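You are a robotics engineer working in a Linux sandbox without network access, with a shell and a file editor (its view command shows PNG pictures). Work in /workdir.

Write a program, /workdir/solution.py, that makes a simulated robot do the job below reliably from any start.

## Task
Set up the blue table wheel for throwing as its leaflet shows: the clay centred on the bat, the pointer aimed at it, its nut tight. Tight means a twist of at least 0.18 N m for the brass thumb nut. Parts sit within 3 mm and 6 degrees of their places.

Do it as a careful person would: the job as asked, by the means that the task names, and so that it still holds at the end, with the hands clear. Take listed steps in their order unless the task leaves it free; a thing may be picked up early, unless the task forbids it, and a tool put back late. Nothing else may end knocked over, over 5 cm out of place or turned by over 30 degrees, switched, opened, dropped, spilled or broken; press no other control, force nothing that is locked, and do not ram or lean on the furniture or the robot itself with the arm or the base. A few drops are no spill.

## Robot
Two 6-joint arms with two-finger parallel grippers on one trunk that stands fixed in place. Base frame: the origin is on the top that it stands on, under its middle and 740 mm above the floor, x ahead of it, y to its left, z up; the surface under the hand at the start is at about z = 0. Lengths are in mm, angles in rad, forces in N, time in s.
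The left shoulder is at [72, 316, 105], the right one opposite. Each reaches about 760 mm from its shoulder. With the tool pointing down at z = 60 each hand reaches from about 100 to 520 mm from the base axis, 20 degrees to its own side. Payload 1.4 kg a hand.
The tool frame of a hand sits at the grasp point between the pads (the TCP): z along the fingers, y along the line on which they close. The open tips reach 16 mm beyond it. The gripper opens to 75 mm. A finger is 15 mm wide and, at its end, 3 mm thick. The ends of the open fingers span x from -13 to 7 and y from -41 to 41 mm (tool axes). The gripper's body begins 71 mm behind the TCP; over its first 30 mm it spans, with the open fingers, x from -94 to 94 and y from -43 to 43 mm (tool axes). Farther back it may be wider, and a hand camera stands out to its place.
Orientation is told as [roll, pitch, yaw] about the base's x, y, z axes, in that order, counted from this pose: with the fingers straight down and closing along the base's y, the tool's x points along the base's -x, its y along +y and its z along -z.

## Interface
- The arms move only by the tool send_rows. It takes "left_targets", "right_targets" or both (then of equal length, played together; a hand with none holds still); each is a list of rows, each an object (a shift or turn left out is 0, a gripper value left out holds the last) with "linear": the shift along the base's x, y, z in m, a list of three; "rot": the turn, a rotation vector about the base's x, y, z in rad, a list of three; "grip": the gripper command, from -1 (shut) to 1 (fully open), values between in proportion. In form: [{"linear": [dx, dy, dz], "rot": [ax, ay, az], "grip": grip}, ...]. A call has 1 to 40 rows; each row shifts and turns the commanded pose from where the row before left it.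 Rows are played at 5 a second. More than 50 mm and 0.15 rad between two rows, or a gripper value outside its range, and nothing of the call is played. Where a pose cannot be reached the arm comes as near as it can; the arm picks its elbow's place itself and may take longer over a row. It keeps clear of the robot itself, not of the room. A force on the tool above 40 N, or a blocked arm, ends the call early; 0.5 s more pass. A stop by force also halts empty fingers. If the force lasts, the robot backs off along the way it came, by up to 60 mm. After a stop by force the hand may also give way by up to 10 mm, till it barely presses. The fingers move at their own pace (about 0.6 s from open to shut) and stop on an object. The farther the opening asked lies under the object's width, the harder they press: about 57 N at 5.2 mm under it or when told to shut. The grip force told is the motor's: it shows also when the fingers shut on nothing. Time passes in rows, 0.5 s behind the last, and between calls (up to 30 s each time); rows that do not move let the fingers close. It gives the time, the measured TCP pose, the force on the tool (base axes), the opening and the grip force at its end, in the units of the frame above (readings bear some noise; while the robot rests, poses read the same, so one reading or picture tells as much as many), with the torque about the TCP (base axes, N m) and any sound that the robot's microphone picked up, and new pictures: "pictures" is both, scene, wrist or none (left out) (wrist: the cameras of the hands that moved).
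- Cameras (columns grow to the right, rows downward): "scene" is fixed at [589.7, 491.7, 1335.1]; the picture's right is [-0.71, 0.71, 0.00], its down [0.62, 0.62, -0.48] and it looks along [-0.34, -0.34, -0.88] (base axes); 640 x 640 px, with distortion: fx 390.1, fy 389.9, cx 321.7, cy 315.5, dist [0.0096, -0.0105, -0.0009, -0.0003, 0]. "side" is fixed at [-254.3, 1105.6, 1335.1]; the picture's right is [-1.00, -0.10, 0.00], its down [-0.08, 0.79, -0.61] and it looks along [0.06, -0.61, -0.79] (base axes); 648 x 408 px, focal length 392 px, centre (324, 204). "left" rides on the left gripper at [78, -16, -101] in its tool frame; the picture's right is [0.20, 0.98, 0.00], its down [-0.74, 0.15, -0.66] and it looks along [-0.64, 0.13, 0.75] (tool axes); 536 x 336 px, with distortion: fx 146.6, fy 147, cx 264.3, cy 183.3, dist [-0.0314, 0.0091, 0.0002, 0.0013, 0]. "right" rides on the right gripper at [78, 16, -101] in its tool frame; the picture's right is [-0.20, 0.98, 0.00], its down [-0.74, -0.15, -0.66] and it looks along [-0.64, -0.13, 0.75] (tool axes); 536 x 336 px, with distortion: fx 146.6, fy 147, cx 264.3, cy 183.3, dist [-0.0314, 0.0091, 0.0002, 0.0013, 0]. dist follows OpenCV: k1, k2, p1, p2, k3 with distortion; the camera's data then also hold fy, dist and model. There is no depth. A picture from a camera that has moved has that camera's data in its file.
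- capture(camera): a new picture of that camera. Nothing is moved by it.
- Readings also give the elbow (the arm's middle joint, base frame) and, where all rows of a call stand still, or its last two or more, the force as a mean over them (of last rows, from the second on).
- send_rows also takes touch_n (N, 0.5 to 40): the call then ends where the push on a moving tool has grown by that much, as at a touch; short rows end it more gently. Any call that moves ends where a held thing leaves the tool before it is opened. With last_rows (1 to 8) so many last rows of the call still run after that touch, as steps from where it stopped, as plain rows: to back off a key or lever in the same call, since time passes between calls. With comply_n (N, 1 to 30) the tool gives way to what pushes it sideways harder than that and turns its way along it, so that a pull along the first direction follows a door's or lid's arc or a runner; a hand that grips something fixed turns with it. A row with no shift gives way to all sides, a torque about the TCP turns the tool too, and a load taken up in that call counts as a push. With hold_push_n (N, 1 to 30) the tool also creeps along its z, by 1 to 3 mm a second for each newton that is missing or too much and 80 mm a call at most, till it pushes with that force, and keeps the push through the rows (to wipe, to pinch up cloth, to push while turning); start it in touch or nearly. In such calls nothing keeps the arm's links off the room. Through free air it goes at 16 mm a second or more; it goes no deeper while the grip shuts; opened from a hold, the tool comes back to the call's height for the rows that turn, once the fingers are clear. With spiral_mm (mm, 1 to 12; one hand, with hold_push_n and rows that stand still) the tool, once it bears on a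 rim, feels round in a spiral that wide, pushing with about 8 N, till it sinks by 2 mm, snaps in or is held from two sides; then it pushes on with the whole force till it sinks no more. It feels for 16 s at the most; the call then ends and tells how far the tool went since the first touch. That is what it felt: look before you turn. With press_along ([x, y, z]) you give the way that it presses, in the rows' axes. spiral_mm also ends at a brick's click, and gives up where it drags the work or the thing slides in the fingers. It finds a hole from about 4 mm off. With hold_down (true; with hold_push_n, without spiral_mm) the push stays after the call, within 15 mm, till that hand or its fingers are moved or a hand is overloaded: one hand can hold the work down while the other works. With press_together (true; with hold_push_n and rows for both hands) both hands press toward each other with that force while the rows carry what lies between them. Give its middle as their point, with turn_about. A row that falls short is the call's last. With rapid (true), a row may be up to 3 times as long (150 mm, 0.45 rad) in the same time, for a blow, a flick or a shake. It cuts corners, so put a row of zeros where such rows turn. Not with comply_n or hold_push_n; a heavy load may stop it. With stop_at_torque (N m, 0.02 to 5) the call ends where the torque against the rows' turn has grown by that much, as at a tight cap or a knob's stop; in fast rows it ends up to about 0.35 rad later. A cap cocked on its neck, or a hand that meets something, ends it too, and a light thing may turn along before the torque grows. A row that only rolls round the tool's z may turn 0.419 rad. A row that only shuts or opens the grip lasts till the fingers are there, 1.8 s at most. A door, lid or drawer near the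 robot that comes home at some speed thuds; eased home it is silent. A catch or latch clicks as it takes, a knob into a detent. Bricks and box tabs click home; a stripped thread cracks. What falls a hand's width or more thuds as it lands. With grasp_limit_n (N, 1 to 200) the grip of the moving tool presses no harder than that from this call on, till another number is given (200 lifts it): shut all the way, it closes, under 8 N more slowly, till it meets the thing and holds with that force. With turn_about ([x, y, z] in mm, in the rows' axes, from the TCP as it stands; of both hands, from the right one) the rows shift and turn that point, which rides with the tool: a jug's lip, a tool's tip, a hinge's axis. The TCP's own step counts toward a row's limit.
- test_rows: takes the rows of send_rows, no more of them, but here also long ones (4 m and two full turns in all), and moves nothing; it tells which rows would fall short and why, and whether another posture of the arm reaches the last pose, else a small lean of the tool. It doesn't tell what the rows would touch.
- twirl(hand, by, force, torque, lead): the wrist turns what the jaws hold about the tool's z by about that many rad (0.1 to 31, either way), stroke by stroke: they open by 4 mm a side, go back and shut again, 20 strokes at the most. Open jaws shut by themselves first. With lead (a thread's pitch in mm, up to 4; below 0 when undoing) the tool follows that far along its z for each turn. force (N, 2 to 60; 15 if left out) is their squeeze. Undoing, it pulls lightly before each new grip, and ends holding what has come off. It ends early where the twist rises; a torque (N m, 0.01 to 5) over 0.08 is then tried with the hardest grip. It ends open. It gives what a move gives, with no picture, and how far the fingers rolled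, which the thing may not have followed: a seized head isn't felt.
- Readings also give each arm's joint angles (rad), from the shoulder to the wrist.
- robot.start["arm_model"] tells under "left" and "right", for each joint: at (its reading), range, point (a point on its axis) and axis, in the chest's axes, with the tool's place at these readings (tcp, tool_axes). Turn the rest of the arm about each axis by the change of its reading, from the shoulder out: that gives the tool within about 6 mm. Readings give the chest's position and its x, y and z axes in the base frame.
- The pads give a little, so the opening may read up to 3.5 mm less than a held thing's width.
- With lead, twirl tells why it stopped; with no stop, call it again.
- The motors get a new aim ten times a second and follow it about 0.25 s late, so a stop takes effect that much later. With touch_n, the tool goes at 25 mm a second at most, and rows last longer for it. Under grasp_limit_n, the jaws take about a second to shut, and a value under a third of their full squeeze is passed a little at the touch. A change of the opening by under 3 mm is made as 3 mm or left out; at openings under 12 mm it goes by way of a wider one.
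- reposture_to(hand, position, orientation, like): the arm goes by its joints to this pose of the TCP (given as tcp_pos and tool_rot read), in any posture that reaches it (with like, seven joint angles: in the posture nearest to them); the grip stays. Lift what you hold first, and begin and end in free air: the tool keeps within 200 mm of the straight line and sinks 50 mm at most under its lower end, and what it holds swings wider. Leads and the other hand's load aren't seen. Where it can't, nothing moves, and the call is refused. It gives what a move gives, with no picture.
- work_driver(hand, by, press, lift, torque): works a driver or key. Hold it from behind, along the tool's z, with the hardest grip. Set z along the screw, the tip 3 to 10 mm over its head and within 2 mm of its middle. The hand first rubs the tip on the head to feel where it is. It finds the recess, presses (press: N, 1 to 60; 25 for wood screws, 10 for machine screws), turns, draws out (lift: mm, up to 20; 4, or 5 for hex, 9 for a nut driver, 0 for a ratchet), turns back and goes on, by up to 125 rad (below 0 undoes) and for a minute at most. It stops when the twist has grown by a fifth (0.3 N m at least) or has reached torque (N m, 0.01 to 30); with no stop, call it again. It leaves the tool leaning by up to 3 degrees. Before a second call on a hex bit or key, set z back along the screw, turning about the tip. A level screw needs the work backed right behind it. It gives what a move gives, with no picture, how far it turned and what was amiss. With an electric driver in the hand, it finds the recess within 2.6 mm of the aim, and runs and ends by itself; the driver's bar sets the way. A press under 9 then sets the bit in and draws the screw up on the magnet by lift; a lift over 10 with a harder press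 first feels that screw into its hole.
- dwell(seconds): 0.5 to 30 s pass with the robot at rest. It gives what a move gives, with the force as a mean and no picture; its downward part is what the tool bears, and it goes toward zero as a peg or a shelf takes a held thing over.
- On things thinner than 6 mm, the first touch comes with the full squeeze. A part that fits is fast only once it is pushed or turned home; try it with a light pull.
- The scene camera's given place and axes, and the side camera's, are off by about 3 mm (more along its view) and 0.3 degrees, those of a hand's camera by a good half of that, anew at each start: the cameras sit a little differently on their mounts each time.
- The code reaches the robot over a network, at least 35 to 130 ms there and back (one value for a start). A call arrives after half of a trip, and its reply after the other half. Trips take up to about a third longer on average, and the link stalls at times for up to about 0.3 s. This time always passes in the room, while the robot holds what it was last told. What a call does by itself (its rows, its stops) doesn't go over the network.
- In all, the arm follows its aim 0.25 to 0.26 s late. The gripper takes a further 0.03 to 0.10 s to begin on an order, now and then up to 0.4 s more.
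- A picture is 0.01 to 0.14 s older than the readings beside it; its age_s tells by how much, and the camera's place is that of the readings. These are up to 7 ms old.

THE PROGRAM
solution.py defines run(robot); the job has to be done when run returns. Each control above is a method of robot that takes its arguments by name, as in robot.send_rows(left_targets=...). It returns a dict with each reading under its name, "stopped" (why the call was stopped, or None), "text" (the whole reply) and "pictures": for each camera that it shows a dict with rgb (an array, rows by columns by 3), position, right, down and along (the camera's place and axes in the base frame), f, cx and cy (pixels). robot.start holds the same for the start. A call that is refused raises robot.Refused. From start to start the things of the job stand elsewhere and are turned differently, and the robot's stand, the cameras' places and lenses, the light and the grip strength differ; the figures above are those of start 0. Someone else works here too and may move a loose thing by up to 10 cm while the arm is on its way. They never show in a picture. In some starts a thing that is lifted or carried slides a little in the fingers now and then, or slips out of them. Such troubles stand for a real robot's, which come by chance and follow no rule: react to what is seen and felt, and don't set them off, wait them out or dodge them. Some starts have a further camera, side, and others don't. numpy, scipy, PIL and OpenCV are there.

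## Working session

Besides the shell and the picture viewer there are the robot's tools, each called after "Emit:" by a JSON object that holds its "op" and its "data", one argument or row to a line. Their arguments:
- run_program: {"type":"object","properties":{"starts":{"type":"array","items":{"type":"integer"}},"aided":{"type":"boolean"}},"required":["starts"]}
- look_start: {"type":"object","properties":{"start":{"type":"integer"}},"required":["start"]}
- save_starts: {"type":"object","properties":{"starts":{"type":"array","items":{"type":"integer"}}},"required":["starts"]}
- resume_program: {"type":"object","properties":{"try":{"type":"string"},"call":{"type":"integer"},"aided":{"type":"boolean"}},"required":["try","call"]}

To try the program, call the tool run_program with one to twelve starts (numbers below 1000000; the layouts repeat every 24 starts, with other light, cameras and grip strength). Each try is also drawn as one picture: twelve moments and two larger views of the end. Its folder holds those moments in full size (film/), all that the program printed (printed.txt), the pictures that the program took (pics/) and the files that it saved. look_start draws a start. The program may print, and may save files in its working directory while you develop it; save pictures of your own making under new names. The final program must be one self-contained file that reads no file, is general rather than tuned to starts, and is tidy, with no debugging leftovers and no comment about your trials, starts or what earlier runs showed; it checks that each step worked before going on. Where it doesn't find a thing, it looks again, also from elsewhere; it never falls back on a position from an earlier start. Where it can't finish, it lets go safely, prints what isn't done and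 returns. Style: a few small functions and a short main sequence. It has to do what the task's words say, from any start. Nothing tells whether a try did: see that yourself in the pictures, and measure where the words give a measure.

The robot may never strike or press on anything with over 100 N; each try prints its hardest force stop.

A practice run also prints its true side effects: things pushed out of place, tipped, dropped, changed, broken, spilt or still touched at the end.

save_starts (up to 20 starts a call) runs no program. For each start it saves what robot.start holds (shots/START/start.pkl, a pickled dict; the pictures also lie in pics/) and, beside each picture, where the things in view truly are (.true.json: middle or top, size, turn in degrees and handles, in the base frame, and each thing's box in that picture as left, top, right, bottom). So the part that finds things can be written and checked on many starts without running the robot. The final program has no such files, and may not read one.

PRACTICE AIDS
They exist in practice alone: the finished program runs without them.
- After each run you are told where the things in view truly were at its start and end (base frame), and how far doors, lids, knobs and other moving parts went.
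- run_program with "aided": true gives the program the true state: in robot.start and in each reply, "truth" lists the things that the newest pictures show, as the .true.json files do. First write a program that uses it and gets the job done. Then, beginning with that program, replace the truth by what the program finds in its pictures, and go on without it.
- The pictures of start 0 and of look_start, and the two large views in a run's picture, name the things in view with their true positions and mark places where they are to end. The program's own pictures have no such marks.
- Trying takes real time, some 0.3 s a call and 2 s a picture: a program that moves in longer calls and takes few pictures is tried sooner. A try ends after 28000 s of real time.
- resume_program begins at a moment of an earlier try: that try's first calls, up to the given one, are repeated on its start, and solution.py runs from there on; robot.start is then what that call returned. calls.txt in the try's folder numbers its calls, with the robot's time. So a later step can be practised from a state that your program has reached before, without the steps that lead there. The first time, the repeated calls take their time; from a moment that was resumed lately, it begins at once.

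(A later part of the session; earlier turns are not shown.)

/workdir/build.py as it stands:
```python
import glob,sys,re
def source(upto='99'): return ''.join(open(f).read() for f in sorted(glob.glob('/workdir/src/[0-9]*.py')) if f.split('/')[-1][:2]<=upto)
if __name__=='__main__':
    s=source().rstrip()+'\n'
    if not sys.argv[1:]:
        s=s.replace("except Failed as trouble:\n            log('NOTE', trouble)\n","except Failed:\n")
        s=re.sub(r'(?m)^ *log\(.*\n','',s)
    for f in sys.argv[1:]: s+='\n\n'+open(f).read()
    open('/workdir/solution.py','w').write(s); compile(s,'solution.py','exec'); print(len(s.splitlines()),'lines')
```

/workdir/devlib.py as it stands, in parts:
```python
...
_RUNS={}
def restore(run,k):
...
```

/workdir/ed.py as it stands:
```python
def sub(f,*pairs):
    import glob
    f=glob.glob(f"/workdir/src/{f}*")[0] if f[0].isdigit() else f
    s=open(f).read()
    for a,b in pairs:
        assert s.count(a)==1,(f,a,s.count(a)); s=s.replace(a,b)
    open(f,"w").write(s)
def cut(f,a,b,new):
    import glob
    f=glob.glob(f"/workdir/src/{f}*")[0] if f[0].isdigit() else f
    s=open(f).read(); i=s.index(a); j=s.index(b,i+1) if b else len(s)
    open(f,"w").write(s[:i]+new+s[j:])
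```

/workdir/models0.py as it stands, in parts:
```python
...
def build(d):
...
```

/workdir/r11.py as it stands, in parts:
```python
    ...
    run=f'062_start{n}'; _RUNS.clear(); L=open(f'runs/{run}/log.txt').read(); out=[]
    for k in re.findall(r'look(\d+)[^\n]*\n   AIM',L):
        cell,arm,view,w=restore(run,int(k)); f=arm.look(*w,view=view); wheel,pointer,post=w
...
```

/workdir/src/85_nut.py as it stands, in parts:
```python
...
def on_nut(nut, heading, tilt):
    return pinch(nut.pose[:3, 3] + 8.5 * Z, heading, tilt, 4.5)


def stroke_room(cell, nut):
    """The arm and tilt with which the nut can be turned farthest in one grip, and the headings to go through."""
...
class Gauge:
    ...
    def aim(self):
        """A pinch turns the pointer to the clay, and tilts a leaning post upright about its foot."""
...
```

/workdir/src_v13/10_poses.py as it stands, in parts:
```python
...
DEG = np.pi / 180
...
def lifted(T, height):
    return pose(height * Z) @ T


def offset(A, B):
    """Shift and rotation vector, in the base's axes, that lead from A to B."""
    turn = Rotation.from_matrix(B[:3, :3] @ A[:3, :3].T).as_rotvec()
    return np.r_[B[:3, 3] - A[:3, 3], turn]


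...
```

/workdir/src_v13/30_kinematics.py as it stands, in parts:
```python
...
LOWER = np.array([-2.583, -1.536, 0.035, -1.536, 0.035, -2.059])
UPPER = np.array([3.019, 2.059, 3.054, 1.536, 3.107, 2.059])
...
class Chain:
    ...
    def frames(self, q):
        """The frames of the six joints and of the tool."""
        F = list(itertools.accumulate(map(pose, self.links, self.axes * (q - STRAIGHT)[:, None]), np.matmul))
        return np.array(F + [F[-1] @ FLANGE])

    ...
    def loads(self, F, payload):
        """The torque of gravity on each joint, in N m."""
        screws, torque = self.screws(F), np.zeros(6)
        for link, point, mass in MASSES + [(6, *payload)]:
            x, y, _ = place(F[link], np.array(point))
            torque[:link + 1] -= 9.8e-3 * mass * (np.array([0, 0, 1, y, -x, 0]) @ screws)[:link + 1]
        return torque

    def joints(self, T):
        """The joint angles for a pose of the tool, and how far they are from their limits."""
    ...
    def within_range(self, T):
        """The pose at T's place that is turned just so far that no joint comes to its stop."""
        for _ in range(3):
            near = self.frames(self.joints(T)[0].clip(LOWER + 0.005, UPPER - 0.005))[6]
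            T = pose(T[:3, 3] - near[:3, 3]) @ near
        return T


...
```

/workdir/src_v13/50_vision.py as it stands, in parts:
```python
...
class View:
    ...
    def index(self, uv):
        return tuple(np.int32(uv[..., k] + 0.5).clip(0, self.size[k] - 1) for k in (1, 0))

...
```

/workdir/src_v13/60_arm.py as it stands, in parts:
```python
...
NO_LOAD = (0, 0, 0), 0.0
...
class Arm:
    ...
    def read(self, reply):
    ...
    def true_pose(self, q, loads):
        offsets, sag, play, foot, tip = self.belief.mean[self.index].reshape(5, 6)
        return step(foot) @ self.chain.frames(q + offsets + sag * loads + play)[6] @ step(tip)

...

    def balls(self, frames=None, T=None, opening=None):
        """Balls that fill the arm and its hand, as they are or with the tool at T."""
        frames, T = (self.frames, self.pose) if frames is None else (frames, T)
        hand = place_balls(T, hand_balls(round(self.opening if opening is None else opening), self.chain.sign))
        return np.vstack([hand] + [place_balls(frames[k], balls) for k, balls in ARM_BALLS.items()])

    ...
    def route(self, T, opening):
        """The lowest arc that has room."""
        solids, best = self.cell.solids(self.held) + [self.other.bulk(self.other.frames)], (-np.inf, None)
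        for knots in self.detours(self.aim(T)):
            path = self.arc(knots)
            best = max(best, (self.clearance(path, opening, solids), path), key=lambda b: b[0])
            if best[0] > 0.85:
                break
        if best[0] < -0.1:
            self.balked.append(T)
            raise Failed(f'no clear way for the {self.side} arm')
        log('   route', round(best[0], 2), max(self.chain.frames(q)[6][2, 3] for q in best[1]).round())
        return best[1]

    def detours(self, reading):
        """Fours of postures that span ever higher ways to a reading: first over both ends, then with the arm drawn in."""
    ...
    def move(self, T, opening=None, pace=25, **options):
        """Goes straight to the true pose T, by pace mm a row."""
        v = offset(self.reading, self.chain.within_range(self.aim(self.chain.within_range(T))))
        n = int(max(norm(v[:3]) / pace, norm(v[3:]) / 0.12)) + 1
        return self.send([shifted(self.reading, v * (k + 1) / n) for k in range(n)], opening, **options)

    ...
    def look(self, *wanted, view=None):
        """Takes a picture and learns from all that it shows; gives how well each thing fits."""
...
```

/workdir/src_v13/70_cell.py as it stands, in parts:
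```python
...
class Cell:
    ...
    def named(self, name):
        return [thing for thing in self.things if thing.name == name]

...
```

Emit:
{"op": "run_program", "data": {
  "starts": [1210,1208]
}}

```text
start 1210: the program ran to its end; ended at 1304 s after 709 calls; force stops 0; side effects: none; picture: runs/068_start1210/film.png
truly, at the start (base frame, mm): splash pan half middle [311.0, 441.0, 20.0], turned 4.0 degrees; splash pan half middle [343.0, 593.0, 20.0], turned 3.0 degrees; aluminium head middle [261.0, 6.0, 10.0], turned -90.0 degrees; small red bat middle [486.0, 9.0, 33.0], turned -90.0 degrees; stiff clay ball middle [232.0, -165.0, 22.0], turned -87.0 degrees; bat pin middle [356.0, -148.0, 29.0], turned -103.0 degrees; bat pin middle [400.0, -158.0, 29.0], turned -103.0 degrees; gauge post middle [448.0, -169.0, 72.0], turned -103.0 degrees; gauge pointer middle [487.0, 434.0, 8.0], turned -68.0 degrees; brass thumb nut middle [526.0, -176.0, 7.0], turned -117.0 degrees; banded barrel middle [360.0, -360.0, 37.0], turned -90.0 degrees; blue bar die middle [416.0, -270.0, 5.0], turned -90.0 degrees; red strap die middle [338.0, -270.0, 5.0], turned -90.0 degrees; clay slug middle [475.0, -355.0, 24.0], turned -90.0 degrees; white piston middle [495.0, -270.0, 19.0], turned -90.0 degrees; pin rack middle [405.0, -159.0, 15.0], turned -103.0 degrees
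truly, at the end (base frame, mm): splash pan half middle [320.0, 230.0, 86.0], turned 90.0 degrees; splash pan half middle [441.0, 230.0, 86.0], turned -90.0 degrees; aluminium head middle [380.0, 230.0, 104.0], turned -90.0 degrees; small red bat middle [379.0, 230.0, 119.0], turned -90.0 degrees; stiff clay ball middle [379.0, 231.0, 145.0], turned -16.0 degrees; bat pin middle [380.0, 288.0, 113.0], turned -75.0 degrees; bat pin middle [380.0, 172.0, 113.0], turned -90.0 degrees; gauge post middle [482.0, 128.0, 134.0], turned -46.0 degrees; gauge pointer middle [450.0, 160.0, 183.0], turned -45.0 degrees; brass thumb nut middle [481.0, 129.0, 198.0], turned -103.0 degrees; banded barrel middle [360.0, -360.0, 37.0], turned -90.0 degrees; die ring middle [265.0, -360.0, 7.0], turned -90.0 degrees; clay slug middle [475.0, -355.0, 24.0], turned -90.0 degrees; red strap die middle [338.0, -270.0, 5.0], turned -90.0 degrees; table wheel middle [380.0, 230.0, 56.0], turned -90.0 degrees; yellow coil die middle [260.0, -270.0, 5.0], turned -90.0 degrees

start 1208: the program ran to its end; ended at 1353 s after 744 calls; force stops 0; side effects: none; picture: runs/068_start1208/film.png
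truly, at the start (base frame, mm): splash pan half middle [392.0, 347.0, 20.0], turned 1.0 degrees; splash pan half middle [380.0, 499.0, 20.0], turned 0.0 degrees; aluminium head middle [293.0, -98.0, 10.0], turned -80.0 degrees; small red bat middle [495.0, -104.0, 33.0], turned -90.0 degrees; stiff clay ball middle [205.0, -241.0, 22.0], turned -107.0 degrees; bat pin middle [370.0, -266.0, 29.0], turned -98.0 degrees; bat pin middle [414.0, -272.0, 29.0], turned -98.0 degrees; gauge post middle [464.0, -279.0, 72.0], turned -98.0 degrees; gauge pointer middle [555.0, 346.0, 8.0], turned -95.0 degrees; brass thumb nut middle [537.0, -260.0, 7.0], turned -62.0 degrees; pin rack middle [419.0, -272.0, 15.0], turned -98.0 degrees; blue bar die middle [416.0, -370.0, 5.0], turned -90.0 degrees; red strap die middle [338.0, -370.0, 5.0], turned -90.0 degrees; white piston middle [495.0, -370.0, 19.0], turned -90.0 degrees; banded barrel middle [360.0, -460.0, 37.0], turned -90.0 degrees; table wheel middle [380.0, 130.0, 56.0], turned -90.0 degrees
truly, at the end (base frame, mm): splash pan half middle [319.0, 130.0, 86.0], turned 90.0 degrees; splash pan half middle [441.0, 131.0, 86.0], turned -90.0 degrees; aluminium head middle [380.0, 130.0, 104.0], turned -91.0 degrees; small red bat middle [380.0, 131.0, 119.0], turned -91.0 degrees; stiff clay ball middle [381.0, 132.0, 145.0], turned -152.0 degrees; bat pin middle [379.0, 73.0, 113.0], turned -63.0 degrees; gauge post middle [482.0, 28.0, 134.0], turned -49.0 degrees; gauge pointer middle [451.0, 60.0, 183.0], turned -46.0 degrees; brass thumb nut middle [482.0, 28.0, 198.0], turned -31.0 degrees; banded barrel middle [360.0, -460.0, 37.0], turned -90.0 degrees; red strap die middle [338.0, -370.0, 5.0], turned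 -90.0 degrees; die ring middle [265.0, -460.0, 7.0], turned -90.0 degrees; yellow coil die middle [260.0, -370.0, 5.0], turned -90.0 degrees; blue bar die middle [416.0, -370.0, 5.0], turned -90.0 degrees; clay slug middle [475.0, -455.0, 24.0], turned -90.0 degrees; pin rack middle [419.0, -272.0, 15.0], turned -98.0 degrees
```

```bash
cd /workdir && cat > solution.py <<'E'
def run(robot):
    print(robot.start['text'])
E
grep -A9 "STEP tightening" runs/068_start1210/log.txt | cut -c1-330;  grep -A6 "STEP screwing" runs/068_start1210/log.txt | cut -c1-330
```

```text
STEP tightening the nut
   route 0.3 242.0
659 t1210.2 r n39  at [ 330.1 -424.7  243.2] want [ -84.7 -492.1   38.4] lag [2.  0.4 0.9] F [ 0.3 -0.6  1.4] M [-0.01, 0.03, -0.01] w 75.0 0.0  
   route 0.87 250.0
660 t1216.6 l n28  at [488.9 118.6 242.5] want [ 53.  -60.1  24.6] lag [-1.   1.8 -1.8] F [ 2.9 -1.4  1.8] M [-0.02, 0.01, -0.02] w 41.7 0.0  
   look661 l [-0.4 -0.3 -0.2  0.1  0.  -0. ] NUT:0.90 POST:0.96 whee:0.75 head:0.57 pan:0.93 bat:0.85 rest:0.98 pin:0.59 poin:0.80([ 0.1 -0.  -0. ]1.6) ball:0.56 pan:0.86
662 t1218.6 l n1  at [474.9 125.3 231.1] want [-15.    7.4 -13.6] lag [ 1.5 -0.3  2.1] F [-1.   1.1 -1.3] M [-0.03, 0.0, -0.05] w 41.7 0.0  
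663 t1219.4 l n1  at [473.6 126.4 228.8] want [-1.1  0.2 -1.5] lag [-0.2  0.9 -0.9] F [ 2.6 -0.7  1.8] M [0.01, -0.02, 0.0] w 41.7 0.0  
664 t1220.2 l n1  at [473.  125.9 228.1] want [-0.2 -0.5  0.2] lag [-0.4  0.  -0.9] F [ 2.6 -2.   1.2] M [0.02, 0.03, 0.02] w 41.7 0.2  
665 t1221.0 l n1  at [472.4 125.  229.3] want [ 0.2 -0.2  0.6] lag [-0.8 -0.7  0.6] F [ 3.5 -1.8  1.2] M [0.0, 0.02, 0.0] w 41.7 0.0  
STEP screwing the nut down
   route 0.92 266.0
429 t796.8 r n40  at [ 333.9 -422.5  242.3] want [-149.6 -428.2  -20.1] lag [ 1.8  0.9 -0.8] F [ 0.9 -0.1 -0.1] M [-0.03, 0.0, 0.02] w 75.0 0.1  
430 t798.4 r n5  at [ 330.2 -423.   241.4] want [-2.4 -1.  -1. ] lag [-1.3  0.4  0.1] F [ 1.3 -0.2  0.9] M [0.03, 0.06, -0.02] w 75.0 0.1  
   route 1.0 251.0
431 t802.8 l n18  at [476.3 122.2 245.7] want [ 5.5 -7.8 -4.6] lag [-1.6 -1.9 -0.2] F [-0.1  0.2 -0.4] M [-0.01, 0.01, -0.03] w 40.0 0.1  
   look432 l [ 0.4  1.1 -0.   0.   0.1  0. ] NUT:0.83 POST:0.97 whee:0.75 head:0.67 pan:0.80 bat:0.91 pin:0.65 poin:0.78 ball:0.55 pan:0.88
```

Emit:
{"op": "resume_program", "data": {
  "try": "067_start1210",
  "call": 638
}}

```text
start 1210: the program ran to its end; ended at 1123 s after 0 calls; force stops 0; side effects: none; picture: runs/069_start1210/film.png
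truly, at the start (base frame, mm): splash pan half middle [311.0, 441.0, 20.0], turned 4.0 degrees; splash pan half middle [343.0, 593.0, 20.0], turned 3.0 degrees; aluminium head middle [261.0, 6.0, 10.0], turned -90.0 degrees; small red bat middle [486.0, 9.0, 33.0], turned -90.0 degrees; stiff clay ball middle [232.0, -165.0, 22.0], turned -87.0 degrees; bat pin middle [356.0, -148.0, 29.0], turned -103.0 degrees; bat pin middle [400.0, -158.0, 29.0], turned -103.0 degrees; gauge post middle [448.0, -169.0, 72.0], turned -103.0 degrees; gauge pointer middle [487.0, 434.0, 8.0], turned -68.0 degrees; brass thumb nut middle [526.0, -176.0, 7.0], turned -117.0 degrees; banded barrel middle [360.0, -360.0, 37.0], turned -90.0 degrees; blue bar die middle [416.0, -270.0, 5.0], turned -90.0 degrees; red strap die middle [338.0, -270.0, 5.0], turned -90.0 degrees; clay slug middle [475.0, -355.0, 24.0], turned -90.0 degrees; white piston middle [495.0, -270.0, 19.0], turned -90.0 degrees; pin rack middle [405.0, -159.0, 15.0], turned -103.0 degrees
truly, at the end (base frame, mm): splash pan half middle [319.0, 230.0, 86.0], turned 90.0 degrees; splash pan half middle [440.0, 230.0, 86.0], turned -90.0 degrees; aluminium head middle [381.0, 230.0, 104.0], turned -90.0 degrees; small red bat middle [381.0, 229.0, 119.0], turned -90.0 degrees; stiff clay ball middle [380.0, 230.0, 145.0], turned -16.0 degrees; bat pin middle [381.0, 287.0, 113.0], turned -75.0 degrees; gauge post middle [482.0, 128.0, 134.0], turned -48.0 degrees; gauge pointer middle [452.0, 162.0, 183.0], turned -49.0 degrees; brass thumb nut middle [481.0, 129.0, 198.0], turned -96.0 degrees; banded barrel middle [360.0, -360.0, 37.0], turned -90.0 degrees; bat rest middle [485.0, 9.0, 14.0], turned -90.0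 degrees; die ring middle [265.0, -360.0, 7.0], turned -90.0 degrees; table wheel middle [380.0, 230.0, 56.0], turned -90.0 degrees; clay slug middle [475.0, -355.0, 24.0], turned -90.0 degrees; leaflet middle [687.0, 230.0, 133.0], turned -90.0 degrees; red strap die middle [338.0, -270.0, 5.0], turned -90.0 degrees
time: 1123.1
left_tcp_pos: [496.5, 110.6, 245.5]
left_tool_rot: [-0.131, -0.677, 0.524]
left_contact_force: [-0.7, 1.9, -1.2]
left_wrist_torque: [-0.01, -0.02, -0.03]
left_grip_width: 41.7
left_finger_force: 0.1
left_joint angles: [0.511, 0.67, 0.0, 0.483, 1.48, 2.056, 0.859]
left_elbow: [220.2, 209.8, 311.8]
right_tcp_pos: [333.7, -428.3, 243.9]
right_tool_rot: [-0.057, -0.414, -0.321]
right_contact_force: [0.4, -1.5, 0.2]
right_wrist_torque: [0.01, 0.02, 0.0]
right_grip_width: 75.0
right_finger_force: 0.0
right_joint angles: [-0.415, -0.003, 0.0, 1.353, 1.375, 1.59, -0.086]
right_elbow: [77.0, -308.1, 368.9]
left joints allow a turn about the tool's z of: [0.175, -1.047]
chest position: [-0.0, 0.1, 105.1]
chest axes: [[1.0, 0.0, 0.0], [0.0, 1.0, 0.0], [0.0, 0.0, 1.0]]
```

```bash
cd /workdir && cp final_v2.py solution.py; sed -n 95,205p src/75_grasps.py; grep -n "travel(" src/*.py; grep -l "held up" runs/0[4-6]*/log.txt; grep -h "held up\|no clear way" runs/0[4-6]*/log.txt | sort | uniq -c
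```

```text
def backed_off(T, name, up=Z):
    """Where the open hand goes after it has let go of a part."""
    return lifted(T, 10) @ pose(-50 * Z) if name == 'post' else pose((50 if name == 'ball' else 32) * up) @ T


def approach(T, grasp, name):
    """Where the open hand waits before it takes a part, which may lean."""
    return backed_off(T, name, (T @ inv(grasp.lie @ grasp.tool))[:3, 2])


def like(T, name):
    return [T @ spin(a) for a in turns(KINDS[name].symmetry)]


def drop_at(spot):
    """A part that is not upright may be let go this far over the top."""
    return 0 if spot[2, 2] > 0.9 else 10


class Hold(NamedTuple):
    merit: float
    arm: Arm
    grasp: Grasp
    opening: float


class Planner:
    """Chooses the hand and the grasp for a part."""

    def __init__(self, cell, part):
        self.cell, self.part, self.kind = cell, part, KINDS[part.name]
        self.solids, self.known = cell.solids([part]), {}

    def ease(self, hold, T, rise, taking=False):
        if T[2, 2] > 0 or abs(T[2, 1]) > 0.7:
            return -1.0
        key, name = (hold.arm.side, hold.opening, rise, taking, (T.round(2) + 0.0).tobytes()), self.part.name
            ease = 1.0
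            for at in (T, lifted(T, max(rise + 7, 16)), approach(T, hold.grasp, name) if taking else backed_off(T, name)):
                if ease > 0:
                    ease = min(ease, hold.arm.ease(at, hold.opening, self.solids))
            self.known[key] = ease

    def sift(self, holds, poses, rise, taking=False):
        """Those of the holds that also serve at one of the poses, best first."""
        rated = [(hold, max(self.ease(hold, T @ (hold.grasp.askew if taking else hold.grasp.tool), rise, taking) for T in poses))
                 for hold in holds]
        return sorted([hold._replace(merit=min(hold.merit, ease - hold.grasp.cost)) for hold, ease in rated if ease > 0],
                      key=lambda hold: -hold.merit)

    def holds(self, lie):
        gap = self.kind.gap if lie is UPRIGHT else 7
        return [Hold(1 - grasp.cost, arm, grasp, grasp.width + 2 * gap)
                for grasp in self.kind.grasps if grasp.lie is lie for arm in self.cell.arms]

    def takes(self, T):
        """How the part rests at T, and the holds with which it can be taken from there."""
        lie = max(lies_of(self.part.name), key=lambda lie: (T @ inv(lie))[2, 2])
        return lie, self.sift(self.holds(lie), [T], self.kind.sink * (lie is UPRIGHT), taking=True)

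    def plan(self, T, seats, detour=True):
        """(merit, hold, spot): the hold for the part at T, and where to put it down if it can't go to a seat in one."""
        now, first = self.takes(T)
        if self.part.name == 'ball' and now is not UPRIGHT:
            return self.righting(first)
        best = max([(hold.merit, hold, None) for hold in self.sift(first, seats, self.kind.sink)[:1]] + [(-9, None, None)],
                   key=lambda way: way[0])
        for lie in self.kind.waits:
            if best[0] < 0.3 and first and (lie is UPRIGHT or now is not UPRIGHT):
                last = self.sift([hold for hold in self.holds(lie) if hold.merit > 0.3], seats, self.kind.sink)[:24]
                for spot in self.spots(lie):
                    onward = self.sift(last, [spot], 0)
                    hither = onward and onward[0].merit - 0.35 > best[0] and self.bring(first[:30 if lie is now else 120], spot)
                    if hither and min(hither[0].merit, onward[0].merit) - 0.35 > best[0]:
                        best = min(hither[0].merit, onward[0].merit) - 0.35, hither[0], spot
        for spot in self.spots(now, *self.kind.waits) if detour and first and best[1] is None else ():
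            hither = self.bring(first[:60], spot)
            if hither and self.plan(spot, seats, False)[0] > -0.3:
                return hither[0].merit, hither[0], spot
        return best

    def righting(self, holds):
        """The way that puts overturned clay down nearest to upright, so that it can rock onto its base."""
        holds = sorted(holds, key=lambda hold: hold.grasp.tool[2, 2] - hold.merit / 4)[:10]
        return next(((hold.merit, hold, spot) for spot in self.spots(UPRIGHT, *BALL_TILTS) for hold in self.bring(holds, spot)),
                    (-9, None, None))

    def nudges(self):
        """Ways to push the part along with the shut fingertips: merit, arm, the tool against the part and its shift."""
        T, points = self.part.pose, place(self.part.pose, self.part.shape.edges[:, :3])
        foot, all_solids = np.r_[self.part.middle[:2], points[:, 2].min() + 3.5], self.cell.solids()
        for length, angle in itertools.product((35, 70), turns(16)):
            way, (along, aside) = spin(angle)[:3, 0], ((points - foot) @ spin(angle)[:3, :2]).T
            path, start = np.outer(np.linspace(0, length, 8), way), foot + (along[abs(aside) < 10].min() - 9) * way
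            if min(least_gap(points[::3] + shift + 2 * Z, self.solids) for shift in path[1:]) > 0:
                gain = np.log(len(self.takes(pose(path[-2]) @ T)[1]) + 2.2 - way[0])
                for arm, heading, tilt in itertools.product(self.cell.arms, turns(12), (-0.3, 0, 0.3, 0.6, 0.9)):
                    tips = pinch(start, heading, tilt, 0)
                    if arm.ease(tips, 0, all_solids) > 0:
                        ease = min(arm.ease(pose(shift) @ tips, 0, self.solids) for shift in (25 * Z, *path[::-2], path[0]))
                        yield gain * min(ease, arm.ease(tips, 0, all_solids)), arm, inv(T) @ tips, path[-1]

    def bring(self, holds, spot):
        return self.sift(holds, like(lifted(spot, drop_at(spot)), self.part.name), 0)

    def spots(self, *lies):
        """Free places round the wheel where the part may wait."""
src/60_arm.py:138:    def travel(self, T, opening=None):
src/80_handling.py:36:        arm.travel(T)
src/80_handling.py:47:            arm.travel(arm.lookout(azimuth, out)[6], 75)
src/80_handling.py:74:            arm.travel(T, 75)
src/80_handling.py:204:    arm.travel(approach(part.pose @ hold.grasp.askew, hold.grasp, part.name), hold.opening)
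src/80_handling.py:259:        self.arm.travel(self.tool(self.rim + 16 + RUN_OUT * (self.part.name == 'post')))
src/80_handling.py:372:        arm.travel(lifted(part.pose @ tips, 35), 0)
src/85_nut.py:44:    arm.travel(lifted(on_nut(nut, headings[0], tilt), 25), NUT_OPENING)
src/85_nut.py:88:        self.arm.travel(lifted(self.tool, 25), self.hold.opening)
runs/046_start115/log.txt
runs/046_start120/log.txt
      8 NOTE no clear way for the left arm
      4 NOTE no clear way for the right arm
      1 NOTE the left arm was held up on its way (stopped in row 12 (left hand): the force on the tool passed its limit at 44 N (the readings are from after the stop); the commanded pose is now the measured one)
      1 NOTE the left arm was held up on its way (stopped in row 3 (left hand): the arm was blocked (forearm on something outside); the commanded pose is now the measured one)
```

```bash
cd /workdir && cat devlib.py | head -80; for d in runs/06[2456]_*; do echo -n "${d#runs/} "; awk '/^STEP (screwing|tightening|setting|aiming)/{s=$2; n=0; seen=0} s && /route/{seen=1; k=0} s && seen && /^[0-9]+ t/ {k++; line[k]=$0} s && seen && /look/ && /NUT:|POIN:/ {w=1} w && /^[0-9]+ t/ {match($0,/want \[[^]]*\]/); printf "%s %s | ", substr(s,1,3), substr($0,RSTART+5,RLENGTH-5); w=0; s=""}' $d/log.txt | sed -E 's/ +/ /g'; echo; done
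```

```text
import pickle,json,time,os
np.set_printoptions(precision=2,suppress=True,linewidth=200)
def truth_poses(things):
    out=[]
    for t in things:
        c=np.array(t['centre'],float); y=np.radians(t['yaw']); n=t['name']; z0=t['foot_top_z'][0]
        k={'splash pan half':('pan',0,(0,-61.5),0),'aluminium head':('head',90,(0,0),0),'small red bat':('bat',90,(0,0),0),'stiff clay ball':('ball',0,(0,0),0),'bat pin':('pin',0,(0,0),12),
           'gauge post':('post',0,(0,0),0),'gauge pointer':('pointer',180,(-44.5,0),0),'brass thumb nut':('nut',0,(0,0),0),'table wheel':('wheel',90,(0,0),0),'pin rack':('rack',90,(0,0),0)}.get(n)
        if k: out.append((k[0],pose((c[0],c[1],z0+k[3]),(y+np.radians(k[1]))*Z)@pose((*k[2],0))))
    return out
def layout_truth(n):
    import glob
    n%=24; seen={}
    for f in sorted(glob.glob(f'/workdir/shots/{n}/pics/*.true.json')):
        for t in json.load(open(f))['things']: seen[t['name'],tuple(t['centre'])]=t
    out=truth_poses(seen.values()); names=[k for k,_ in out]
    if 'wheel' not in names: out.append(('wheel',pose((380,430 if n==15 else 230 if n in(0,1,4,9,10,11,12,14) else 130,0))))
    return sorted(out,key=lambda o:o[0]!='wheel')
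def overlay(view,bodies,sc=2,fit=None,colour=(0,255,0)):
    im=cv2.resize((255*(view.image[:,:,::-1]/255)**.7).astype(np.uint8),None,fx=sc,fy=sc,interpolation=cv2.INTER_CUBIC)
    for b in bodies:
        E=view.edges(b,b.pose)
        if len(E):
            for u,v in (view.pixels(place(inv(view.camera.pose)@b.pose,E[:,:3]))+.5)*sc-.5: cv2.circle(im,(int(round(u)),int(round(v))),0 if sc<4 else 1,colour if not fit or fit.get(b,0)>SEEN else (0,0,255),-1)
    return im
def sd(b,other=None):
    A=b.motion_against(other); C=A@b.belief.cov@A.T; return np.sqrt(np.diag(C))*[1,1,1,57.3,57.3,57.3]
def show(T): return np.r_[T[:3,3],np.degrees(Rotation.from_matrix(T[:3,:3]).as_rotvec())].round(1)
def snapshot(arm,wanted):
    c=arm.cell; nodes=c.arms+c.things
    return dict(mean=c.belief.mean.copy(),cov=c.belief.cov.astype(np.float64),side=arm.side,idx=[(a.index,a.camera.index) for a in c.arms],payload=[a.payload for a in c.arms],wanted=[c.things.index(w) for w in wanted],
        things=[(b.name,[k for k,v in ALLSH().items() if v is b.shape][0],b.T.copy(),b.index,nodes.index(b.parent) if b.parent else None) for b in c.things])
def decode(r): return {**r,'pictures':{s:{**p,'rgb':cv2.imdecode(p['rgb'],1)} for s,p in r['pictures'].items()}}
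_RUNS={}
def restore(run,k):
    import glob
    if run not in _RUNS: _RUNS[run]=pickle.load(open(glob.glob(f'/workdir/runs/{run}*')[0]+'/rec.pkl','rb'))
    REC,SNAP=_RUNS[run]; S=SNAP[k]
    class R: start=decode(REC[0][2])
    c=Cell(R); r=decode(REC[k][2])
    for a,p in zip(c.arms,S['payload']): a.payload=p; a.read(r)
    for a,(i,j) in zip(c.arms,S.get('idx') or [(np.arange(o,o+30),np.arange(o+30,o+36)) for o in (0,36)]): a.index,a.camera.index=i,j
    c.things.clear()
    for n,sh,T,i,p in S['things']: b=Body(c.belief,T,(),None,ALLSH()[sh],n); b.index=i; c.things.append(b)
    for b,(n,sh,T,i,p) in zip(c.things,S['things']): b.parent=None if p is None else (c.arms+c.things)[p]
    c.belief.mean,c.belief.cov=S['mean'].copy(),S['cov'].copy(); arm=[a for a in c.arms if a.side==S['side']][0]
    return c,arm,arm.view(r['pictures'][arm.side]),[c.things[i] for i in S['wanted']]
def ALLSH(): return {**SHAPES,'BENCH':BENCH,'TRUNK':TRUNK,'REST':REST}

CENTRE={'post':('gauge post',(0,0,68)),'pin':('bat pin',(0,0,-1)),'head':('aluminium head',(0,0,10)),'bat':('small red bat',(0,0,4.5)),'ball':('stiff clay ball',(0,0,22.1)),'nut':('brass thumb nut',(0,0,7.1)),'pointer':('gauge pointer',(44.5,0,7.4)),'pan':('splash pan half',(0,61.5,20)),'rack':('pin rack',(0,0,15))}
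def truth_error(b,wheel,tr,start):
    n=start%24; Wt=pose((380,430 if n==15 else 230 if n in(0,1,4,9,10,11,12,14) else 130,0)); name,c=CENTRE[b.name]; T=Wt@inv(wheel.pose)@b.pose; p=place(T,np.array(c,float))
    c=[t for t in tr if t['name']==name]
    if not c: return None
    t=min(c,key=lambda t:norm(p-t['centre'])); return np.r_[p-t['centre'],np.degrees(np.arccos(min(1,T[2,2]))),t['tilt']].round(1)
062_start255 tig [ 0.6 -0.7 -6.9] | aim [ 2.8 -0.2 -26.4] | 
062_start256 tig [ 2.1 2.8 -9.1] | aim [ -0.2 -1.8 -26.2] | 
062_start257 tig [ 0.5 1.6 -11.6] | aim [ -1.6 -1.3 -24.6] | 
062_start258 tig [ 1.7 -1. -12.1] | aim [ 1.2 -2. -25.4] | 
062_start259 tig [ -6.2 7.6 -17.6] | aim [ 0.2 -1.8 -25.4] | 
062_start260 tig [ -2. 1.7 -11.2] | aim [ -0.4 -2.1 -24.9] | 
062_start261 tig [ 1.7 1.5 -8.9] | aim [ 1.1 -2.3 -24.9] | 
062_start262 tig [ 2. 2.8 -13.6] | aim [ 0.9 -0.2 -24.7] | 
062_start263 tig [ -0.5 4.8 -13.7] | aim [ 0.5 1.5 -24.4] | 
062_start264 tig [ 0.1 -0.2 -10.3] | aim [ 0.7 -0.9 -25.5] | 
062_start265 tig [ -0.3 2.4 -11.8] | aim [ 1.5 -0.2 -23.8] | 
062_start266 tig [ 3.6 1.5 -9.6] | aim [ -0.4 -3.7 -26.5] | 
064_start277 scr [ 0.2 3.4 -12.1] | set [ 1.1 0.9 -25. ] | tig [ 2.4 -0.7 -12.3] | aim [ -0.3 -0. -26.2] | 
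064_start279 scr [ -1.7 -0.4 -10.6] | set [ 2.9 1.7 -24.4] | tig [ 1.2 -0.2 -10.3] | aim [ 2.5 -1.6 -23.6] | 
064_start280 scr [ 2.2 4.3 -9.3] | set [ 0.4 -1.6 -26.1] | tig [ 0.4 1. -7.8] | aim [ -0.6 -2. -25.8] | 
064_start281 scr [ 2.5 3.8 -11.2] | set [ 0.9 -1.1 -25.4] | tig [ 1.4 -0.7 -8. ] | aim [ -0.4 -2.7 -23.8] | 
064_start282 scr [ 0.8 3.8 -12.4] | set [ 0. -0.9 -25.6] | tig [ 3.9 -0.9 -6.9] | aim [ -0.3 -0.5 -25.7] | 
064_start283 scr [ 1. 3.5 -14. ] | set [ 0.3 0.8 -25.7] | tig [ 1.3 -0.2 -8.5] | aim [ 0.1 -2.7 -25.4] | 
064_start284 scr [ -1.8 7.6 -13.6] | set [ -0.7 1.6 -23.3] | tig [-1. -0.2 -7.8] | aim [ -0.8 0.8 -23.8] | 
064_start285 scr [ 2.9 3.2 -7.8] | set [ 0.9 -0.6 -26. ] | tig [ 1.1 0.1 -6.3] | aim [ 0.6 -2.3 -24.4] | 
064_start286 scr [ 1.9 1.5 -8.7] | set [ 1.1 0.6 -24.8] | tig [-0.2 -0.4 -8.6] | aim [ 2.7 0.4 -25.3] | 
064_start287 scr [ -2.9 7.2 -15. ] | set [ -0.5 -0.5 -25.7] | tig [-4.6 2.1 -9.5] | aim [0. 0. 0.] | 
064_start288 scr [ 1.4 -1.5 -8. ] | set [ 1.5 0.3 -24.5] | tig [-13.3 3.1 -13.2] | aim [ 0.4 -1. -25.6] | 
064_start289 scr [-15.8 6.7 -13.1] | set [ 3.9 -0.7 -24.9] | tig [-10.7 5.5 -12.6] | aim [0. 0. 0.] | 
065_start286 scr [ 1.4 3.3 -9.8] | set [ 0. -0.6 -26.3] | tig [ 1. -4.8 -3.4] | aim [ -0.8 -0.6 -24.9] | 
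065_start290 scr [ -4.1 8.1 -12.1] | set [ 1.3 -0.5 -24.8] | tig [ 0.6 -0. -8.5] | aim [ -0.9 -1.2 -26.6] | 
065_start291 scr [ 6.3 2.3 -7.1] | set [ 0.9 -1.9 -25.5] | tig [ 4.3 2.8 -3.6] | aim [ -0.6 -2.3 -26.4] | 
065_start292 scr [-3.5 1.2 -8.9] | set [ 1.3 -1.1 -25.5] | tig [ -6.4 6.3 -10.7] | aim [ 1.4 -2.5 -25. ] | 
065_start293 scr [ -3.2 9.2 -15.3] | set [ -1.8 -0.8 -25.9] | tig [ 2.6 1. -6. ] | aim [ 0.1 -2.1 -24.2] | 
065_start294 scr [-0.9 1.7 -9.1] | set [ 2.3 1.1 -22.7] | tig [-0.4 -2.6 -7. ] | aim [ 1. 0.8 -24.9] | 
065_start295 scr [ 2.4 0.7 -7.6] | set [ 0.6 -1.2 -26.2] | tig [ 3. -0.2 -6.9] | aim [ -1.7 -1.5 -26.4] | 
065_start297 scr [ 1.9 0.7 -10.1] | set [ -0.3 -0.2 -26.3] | tig [ -7.5 7.5 -11.6] | aim [ -1.1 -1.3 -25.3] | 
065_start300 scr [ -0.3 0.8 -10.1] | set [ 0.2 -1.3 -25.6] | tig [ -3.9 6.2 -12. ] | aim [ 0.5 -1.9 -24.7] | 
065_start303 scr [ 0.2 -1.2 -9.6] | set [ 1.9 1.2 -25.3] | tig [ -2.3 -0.5 -11.3] | aim [ 1.4 -0.5 -24.2] | 
066_start296 scr [ -6.7 8.8 -16.3] | set [ 0.8 -0.6 -26. ] | tig [ -5.6 6.9 -10.1] | aim [ 1.4 -2.2 -25.3] | 
066_start298 scr [ -5.5 2.1 -11.4] | set [ 1.4 -0.4 -24.6] | tig [-2.6 1. -9.4] | aim [ 0.8 -0.9 -21.3] | 
066_start299 scr [ 0.2 0. -9. ] | set [ -0.1 -0.2 -26. ] | tig [ 2.4 2.3 -9.4] | aim [ 1.2 -3.7 -24.8] | 
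066_start301 scr [ -4.8 1.8 -10.9] | set [ 2.2 -1.3 -24.7] | tig [ 1.1 -0.4 -6.3] | aim [ -1.1 -0.2 -26.4] | 
066_start302 scr [ 0.5 -0. -10.4] | set [ 1.5 -2.1 -25.1] | tig [ 1.5 1.7 -7.4] | aim [ 0.7 -1.7 -25.6] | 
066_start304 scr [ 1.4 3.3 -9.3] | set [ 0.6 -1.5 -23.8] | tig [ -3.8 7.4 -12.2] | aim [ -0.4 -3.1 -25.8] | 
066_start305 scr [ 1. 3.4 -11.7] | set [ -0.3 -1. -25.3] | tig [ 1.4 -1.1 -7.1] | aim [ 0.4 -0.5 -26.8] | 
066_start306 scr [ 6.4 0.2 -7.4] | set [ 0.7 -1.7 -26.2] | tig [ 5.2 -1.6 -4.2] | aim [ 0.5 -2. -24.3] | 
066_start307 scr [ 0.3 3.9 -13.5] | set [ -0.5 -0.6 -24.3] | tig [ -7.6 4.5 -15.5] | aim [ -1.6 -1.6 -26.4] | 
066_start308 scr [-0.3 -0.5 -6.3] | set [ 0.3 0.3 -26.1] | tig [ 0.5 0.5 -8.1] | aim [ 0.1 -1. -26.6] | 
066_start309 scr [ 1.5 1.1 -9.6] | set [ -0.4 0.2 -26.2] | tig [ 0.2 -1.5 -7.8] | aim [ 0.8 -2. -27.2] | 
066_start310 scr [ 2.4 2. -8.7] | set [ 0.1 -0.9 -26.2] | tig [ 2.6 -0.1 -7.3] | aim [ -0.8 0.2 -26. ] | 
```

```bash
cd /workdir && python - <<'E'
from ed import *
sub('60',('''    def balls(self, frames=None''','''    def nearest(self, T):
        """The reading for the true pose T, turned as far as the joints' stops demand."""
        return self.chain.within_range(self.aim(self.chain.within_range(T)))

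    def balls(self, frames=None'''),
 ('self.detours(self.aim(T))','self.detours(self.nearest(T))'),
 ('v = offset(self.reading, self.chain.within_range(self.aim(self.chain.within_range(T))))','v = offset(self.reading, self.nearest(T))'))
E
cat > t_app.py <<'E'
import build,glob,re,sys
exec(build.source('90')); exec(open('devlib.py').read())
def log(*a): pass
for d in sorted(glob.glob('runs/06[468]_*')):
    L=open(d+'/log.txt').read(); out=[]
    for st in ('STEP screwing','STEP tightening'):
        k=int(re.findall(r'look(\d+)',L[:L.index(st)])[-1])
        cell,arm,view,wanted=restore(d[5:],k); nut=cell.named('nut')[0]
        arm,tilt,H=stroke_room(cell,nut); T=lifted(on_nut(nut,H[0],tilt),25)
        res=[]
        for R in (arm.aim(T),arm.nearest(T)):
            q=arm.chain.joints(R)[0].clip(LOWER+.02,UPPER-.02); P=arm.true_pose(q,arm.chain.loads(arm.chain.frames(q),NO_LOAD)); o=offset(P,T); res+=[norm(o[:3]),norm(o[3:])/DEG]
        out.append(f'{arm.side[0]} t{tilt/DEG:.0f} n{len(H)} {np.round(res,1)}')
    print(d[5:],*out,flush=True); _RUNS.clear()
E
timeout 560 python t_app.py
```

```text
064_start277 l t50 n21 [0. 0. 0. 0.] l t50 n21 [0.  0.  0.  1.7]
064_start279 l t35 n20 [2.8 0.7 2.8 0.7] l t35 n20 [0. 0. 0. 0.]
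064_start280 l t50 n20 [0. 0. 0. 0.] l t50 n21 [8.6 2.8 0.  1.8]
064_start281 l t50 n20 [0. 0. 0. 0.] l t50 n20 [0. 0. 0. 0.]
064_start282 l t50 n21 [0. 0. 0. 0.] l t50 n21 [0. 0. 0. 1.]
064_start283 l t50 n21 [8.5 2.7 0.  2.2] l t50 n21 [0. 0. 0. 0.]
064_start284 l t50 n21 [7.1 2.  0.3 1.1] l t45 n20 [4.  1.4 0.1 0.6]
064_start285 l t50 n20 [0. 0. 0. 0.] l t50 n20 [0. 0. 0. 0.]
064_start286 l t50 n21 [0. 0. 0. 0.] l t50 n21 [0. 0. 0. 2.]
064_start287 l t50 n21 [7.9 2.5 0.  2.3] l t50 n21 [7.4 1.9 0.  1.7]
064_start288 l t40 n20 [0. 0. 0. 0.] l t40 n21 [15.4  3.8  0.   3.8]
064_start289 l t40 n21 [18.3  4.5  0.   4.1] l t40 n21 [13.7  3.3  0.   3.3]
066_start296 l t50 n21 [10.3  3.2  0.   2.4] l t50 n21 [10.1  2.7  0.3  1.8]
066_start298 l t40 n21 [7.1 1.7 0.  7.1] l t40 n21 [3.3 0.8 0.  5.2]
066_start299 l t40 n21 [0.  0.  0.  2.4] l t40 n21 [0. 0. 0. 1.]
066_start301 l t50 n21 [7.9 2.2 0.  2.6] l t45 n20 [4.9 1.4 0.  1.6]
066_start302 l t40 n20 [0. 0. 0. 0.] l t40 n21 [0. 0. 0. 0.]
066_start304 l t50 n21 [8.6 2.8 0.  2. ] l t50 n21 [7.9 2.1 0.  1.3]
066_start305 l t50 n20 [0. 0. 0. 0.] l t50 n20 [0. 0. 0. 0.]
066_start306 l t50 n21 [0.  0.  0.  1.9] l t50 n21 [0.  0.  0.  1.4]
066_start307 l t50 n21 [0. 0. 0. 0.] l t50 n21 [9.9 2.9 0.3 2.1]
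066_start308 l t50 n21 [0. 0. 0. 0.] l t50 n21 [0.  0.  0.  1.5]
066_start309 l t50 n20 [0. 0. 0. 0.] l t50 n20 [0. 0. 0. 0.]
066_start310 l t50 n20 [0. 0. 0. 0.] l t50 n21 [0. 0. 0. 0.]
068_start1208 l t50 n20 [0. 0. 0. 0.] l t50 n21 [10.2  2.9  0.   1. ]
068_start1210 l t40 n21 [7.9 1.9 0.  2.6] l t35 n20 [20.9  5.   0.   6. ]
```

```bash
cd /workdir && cp -r src src_v14 && python build.py devhook.py
```

```text
2141 lines
```

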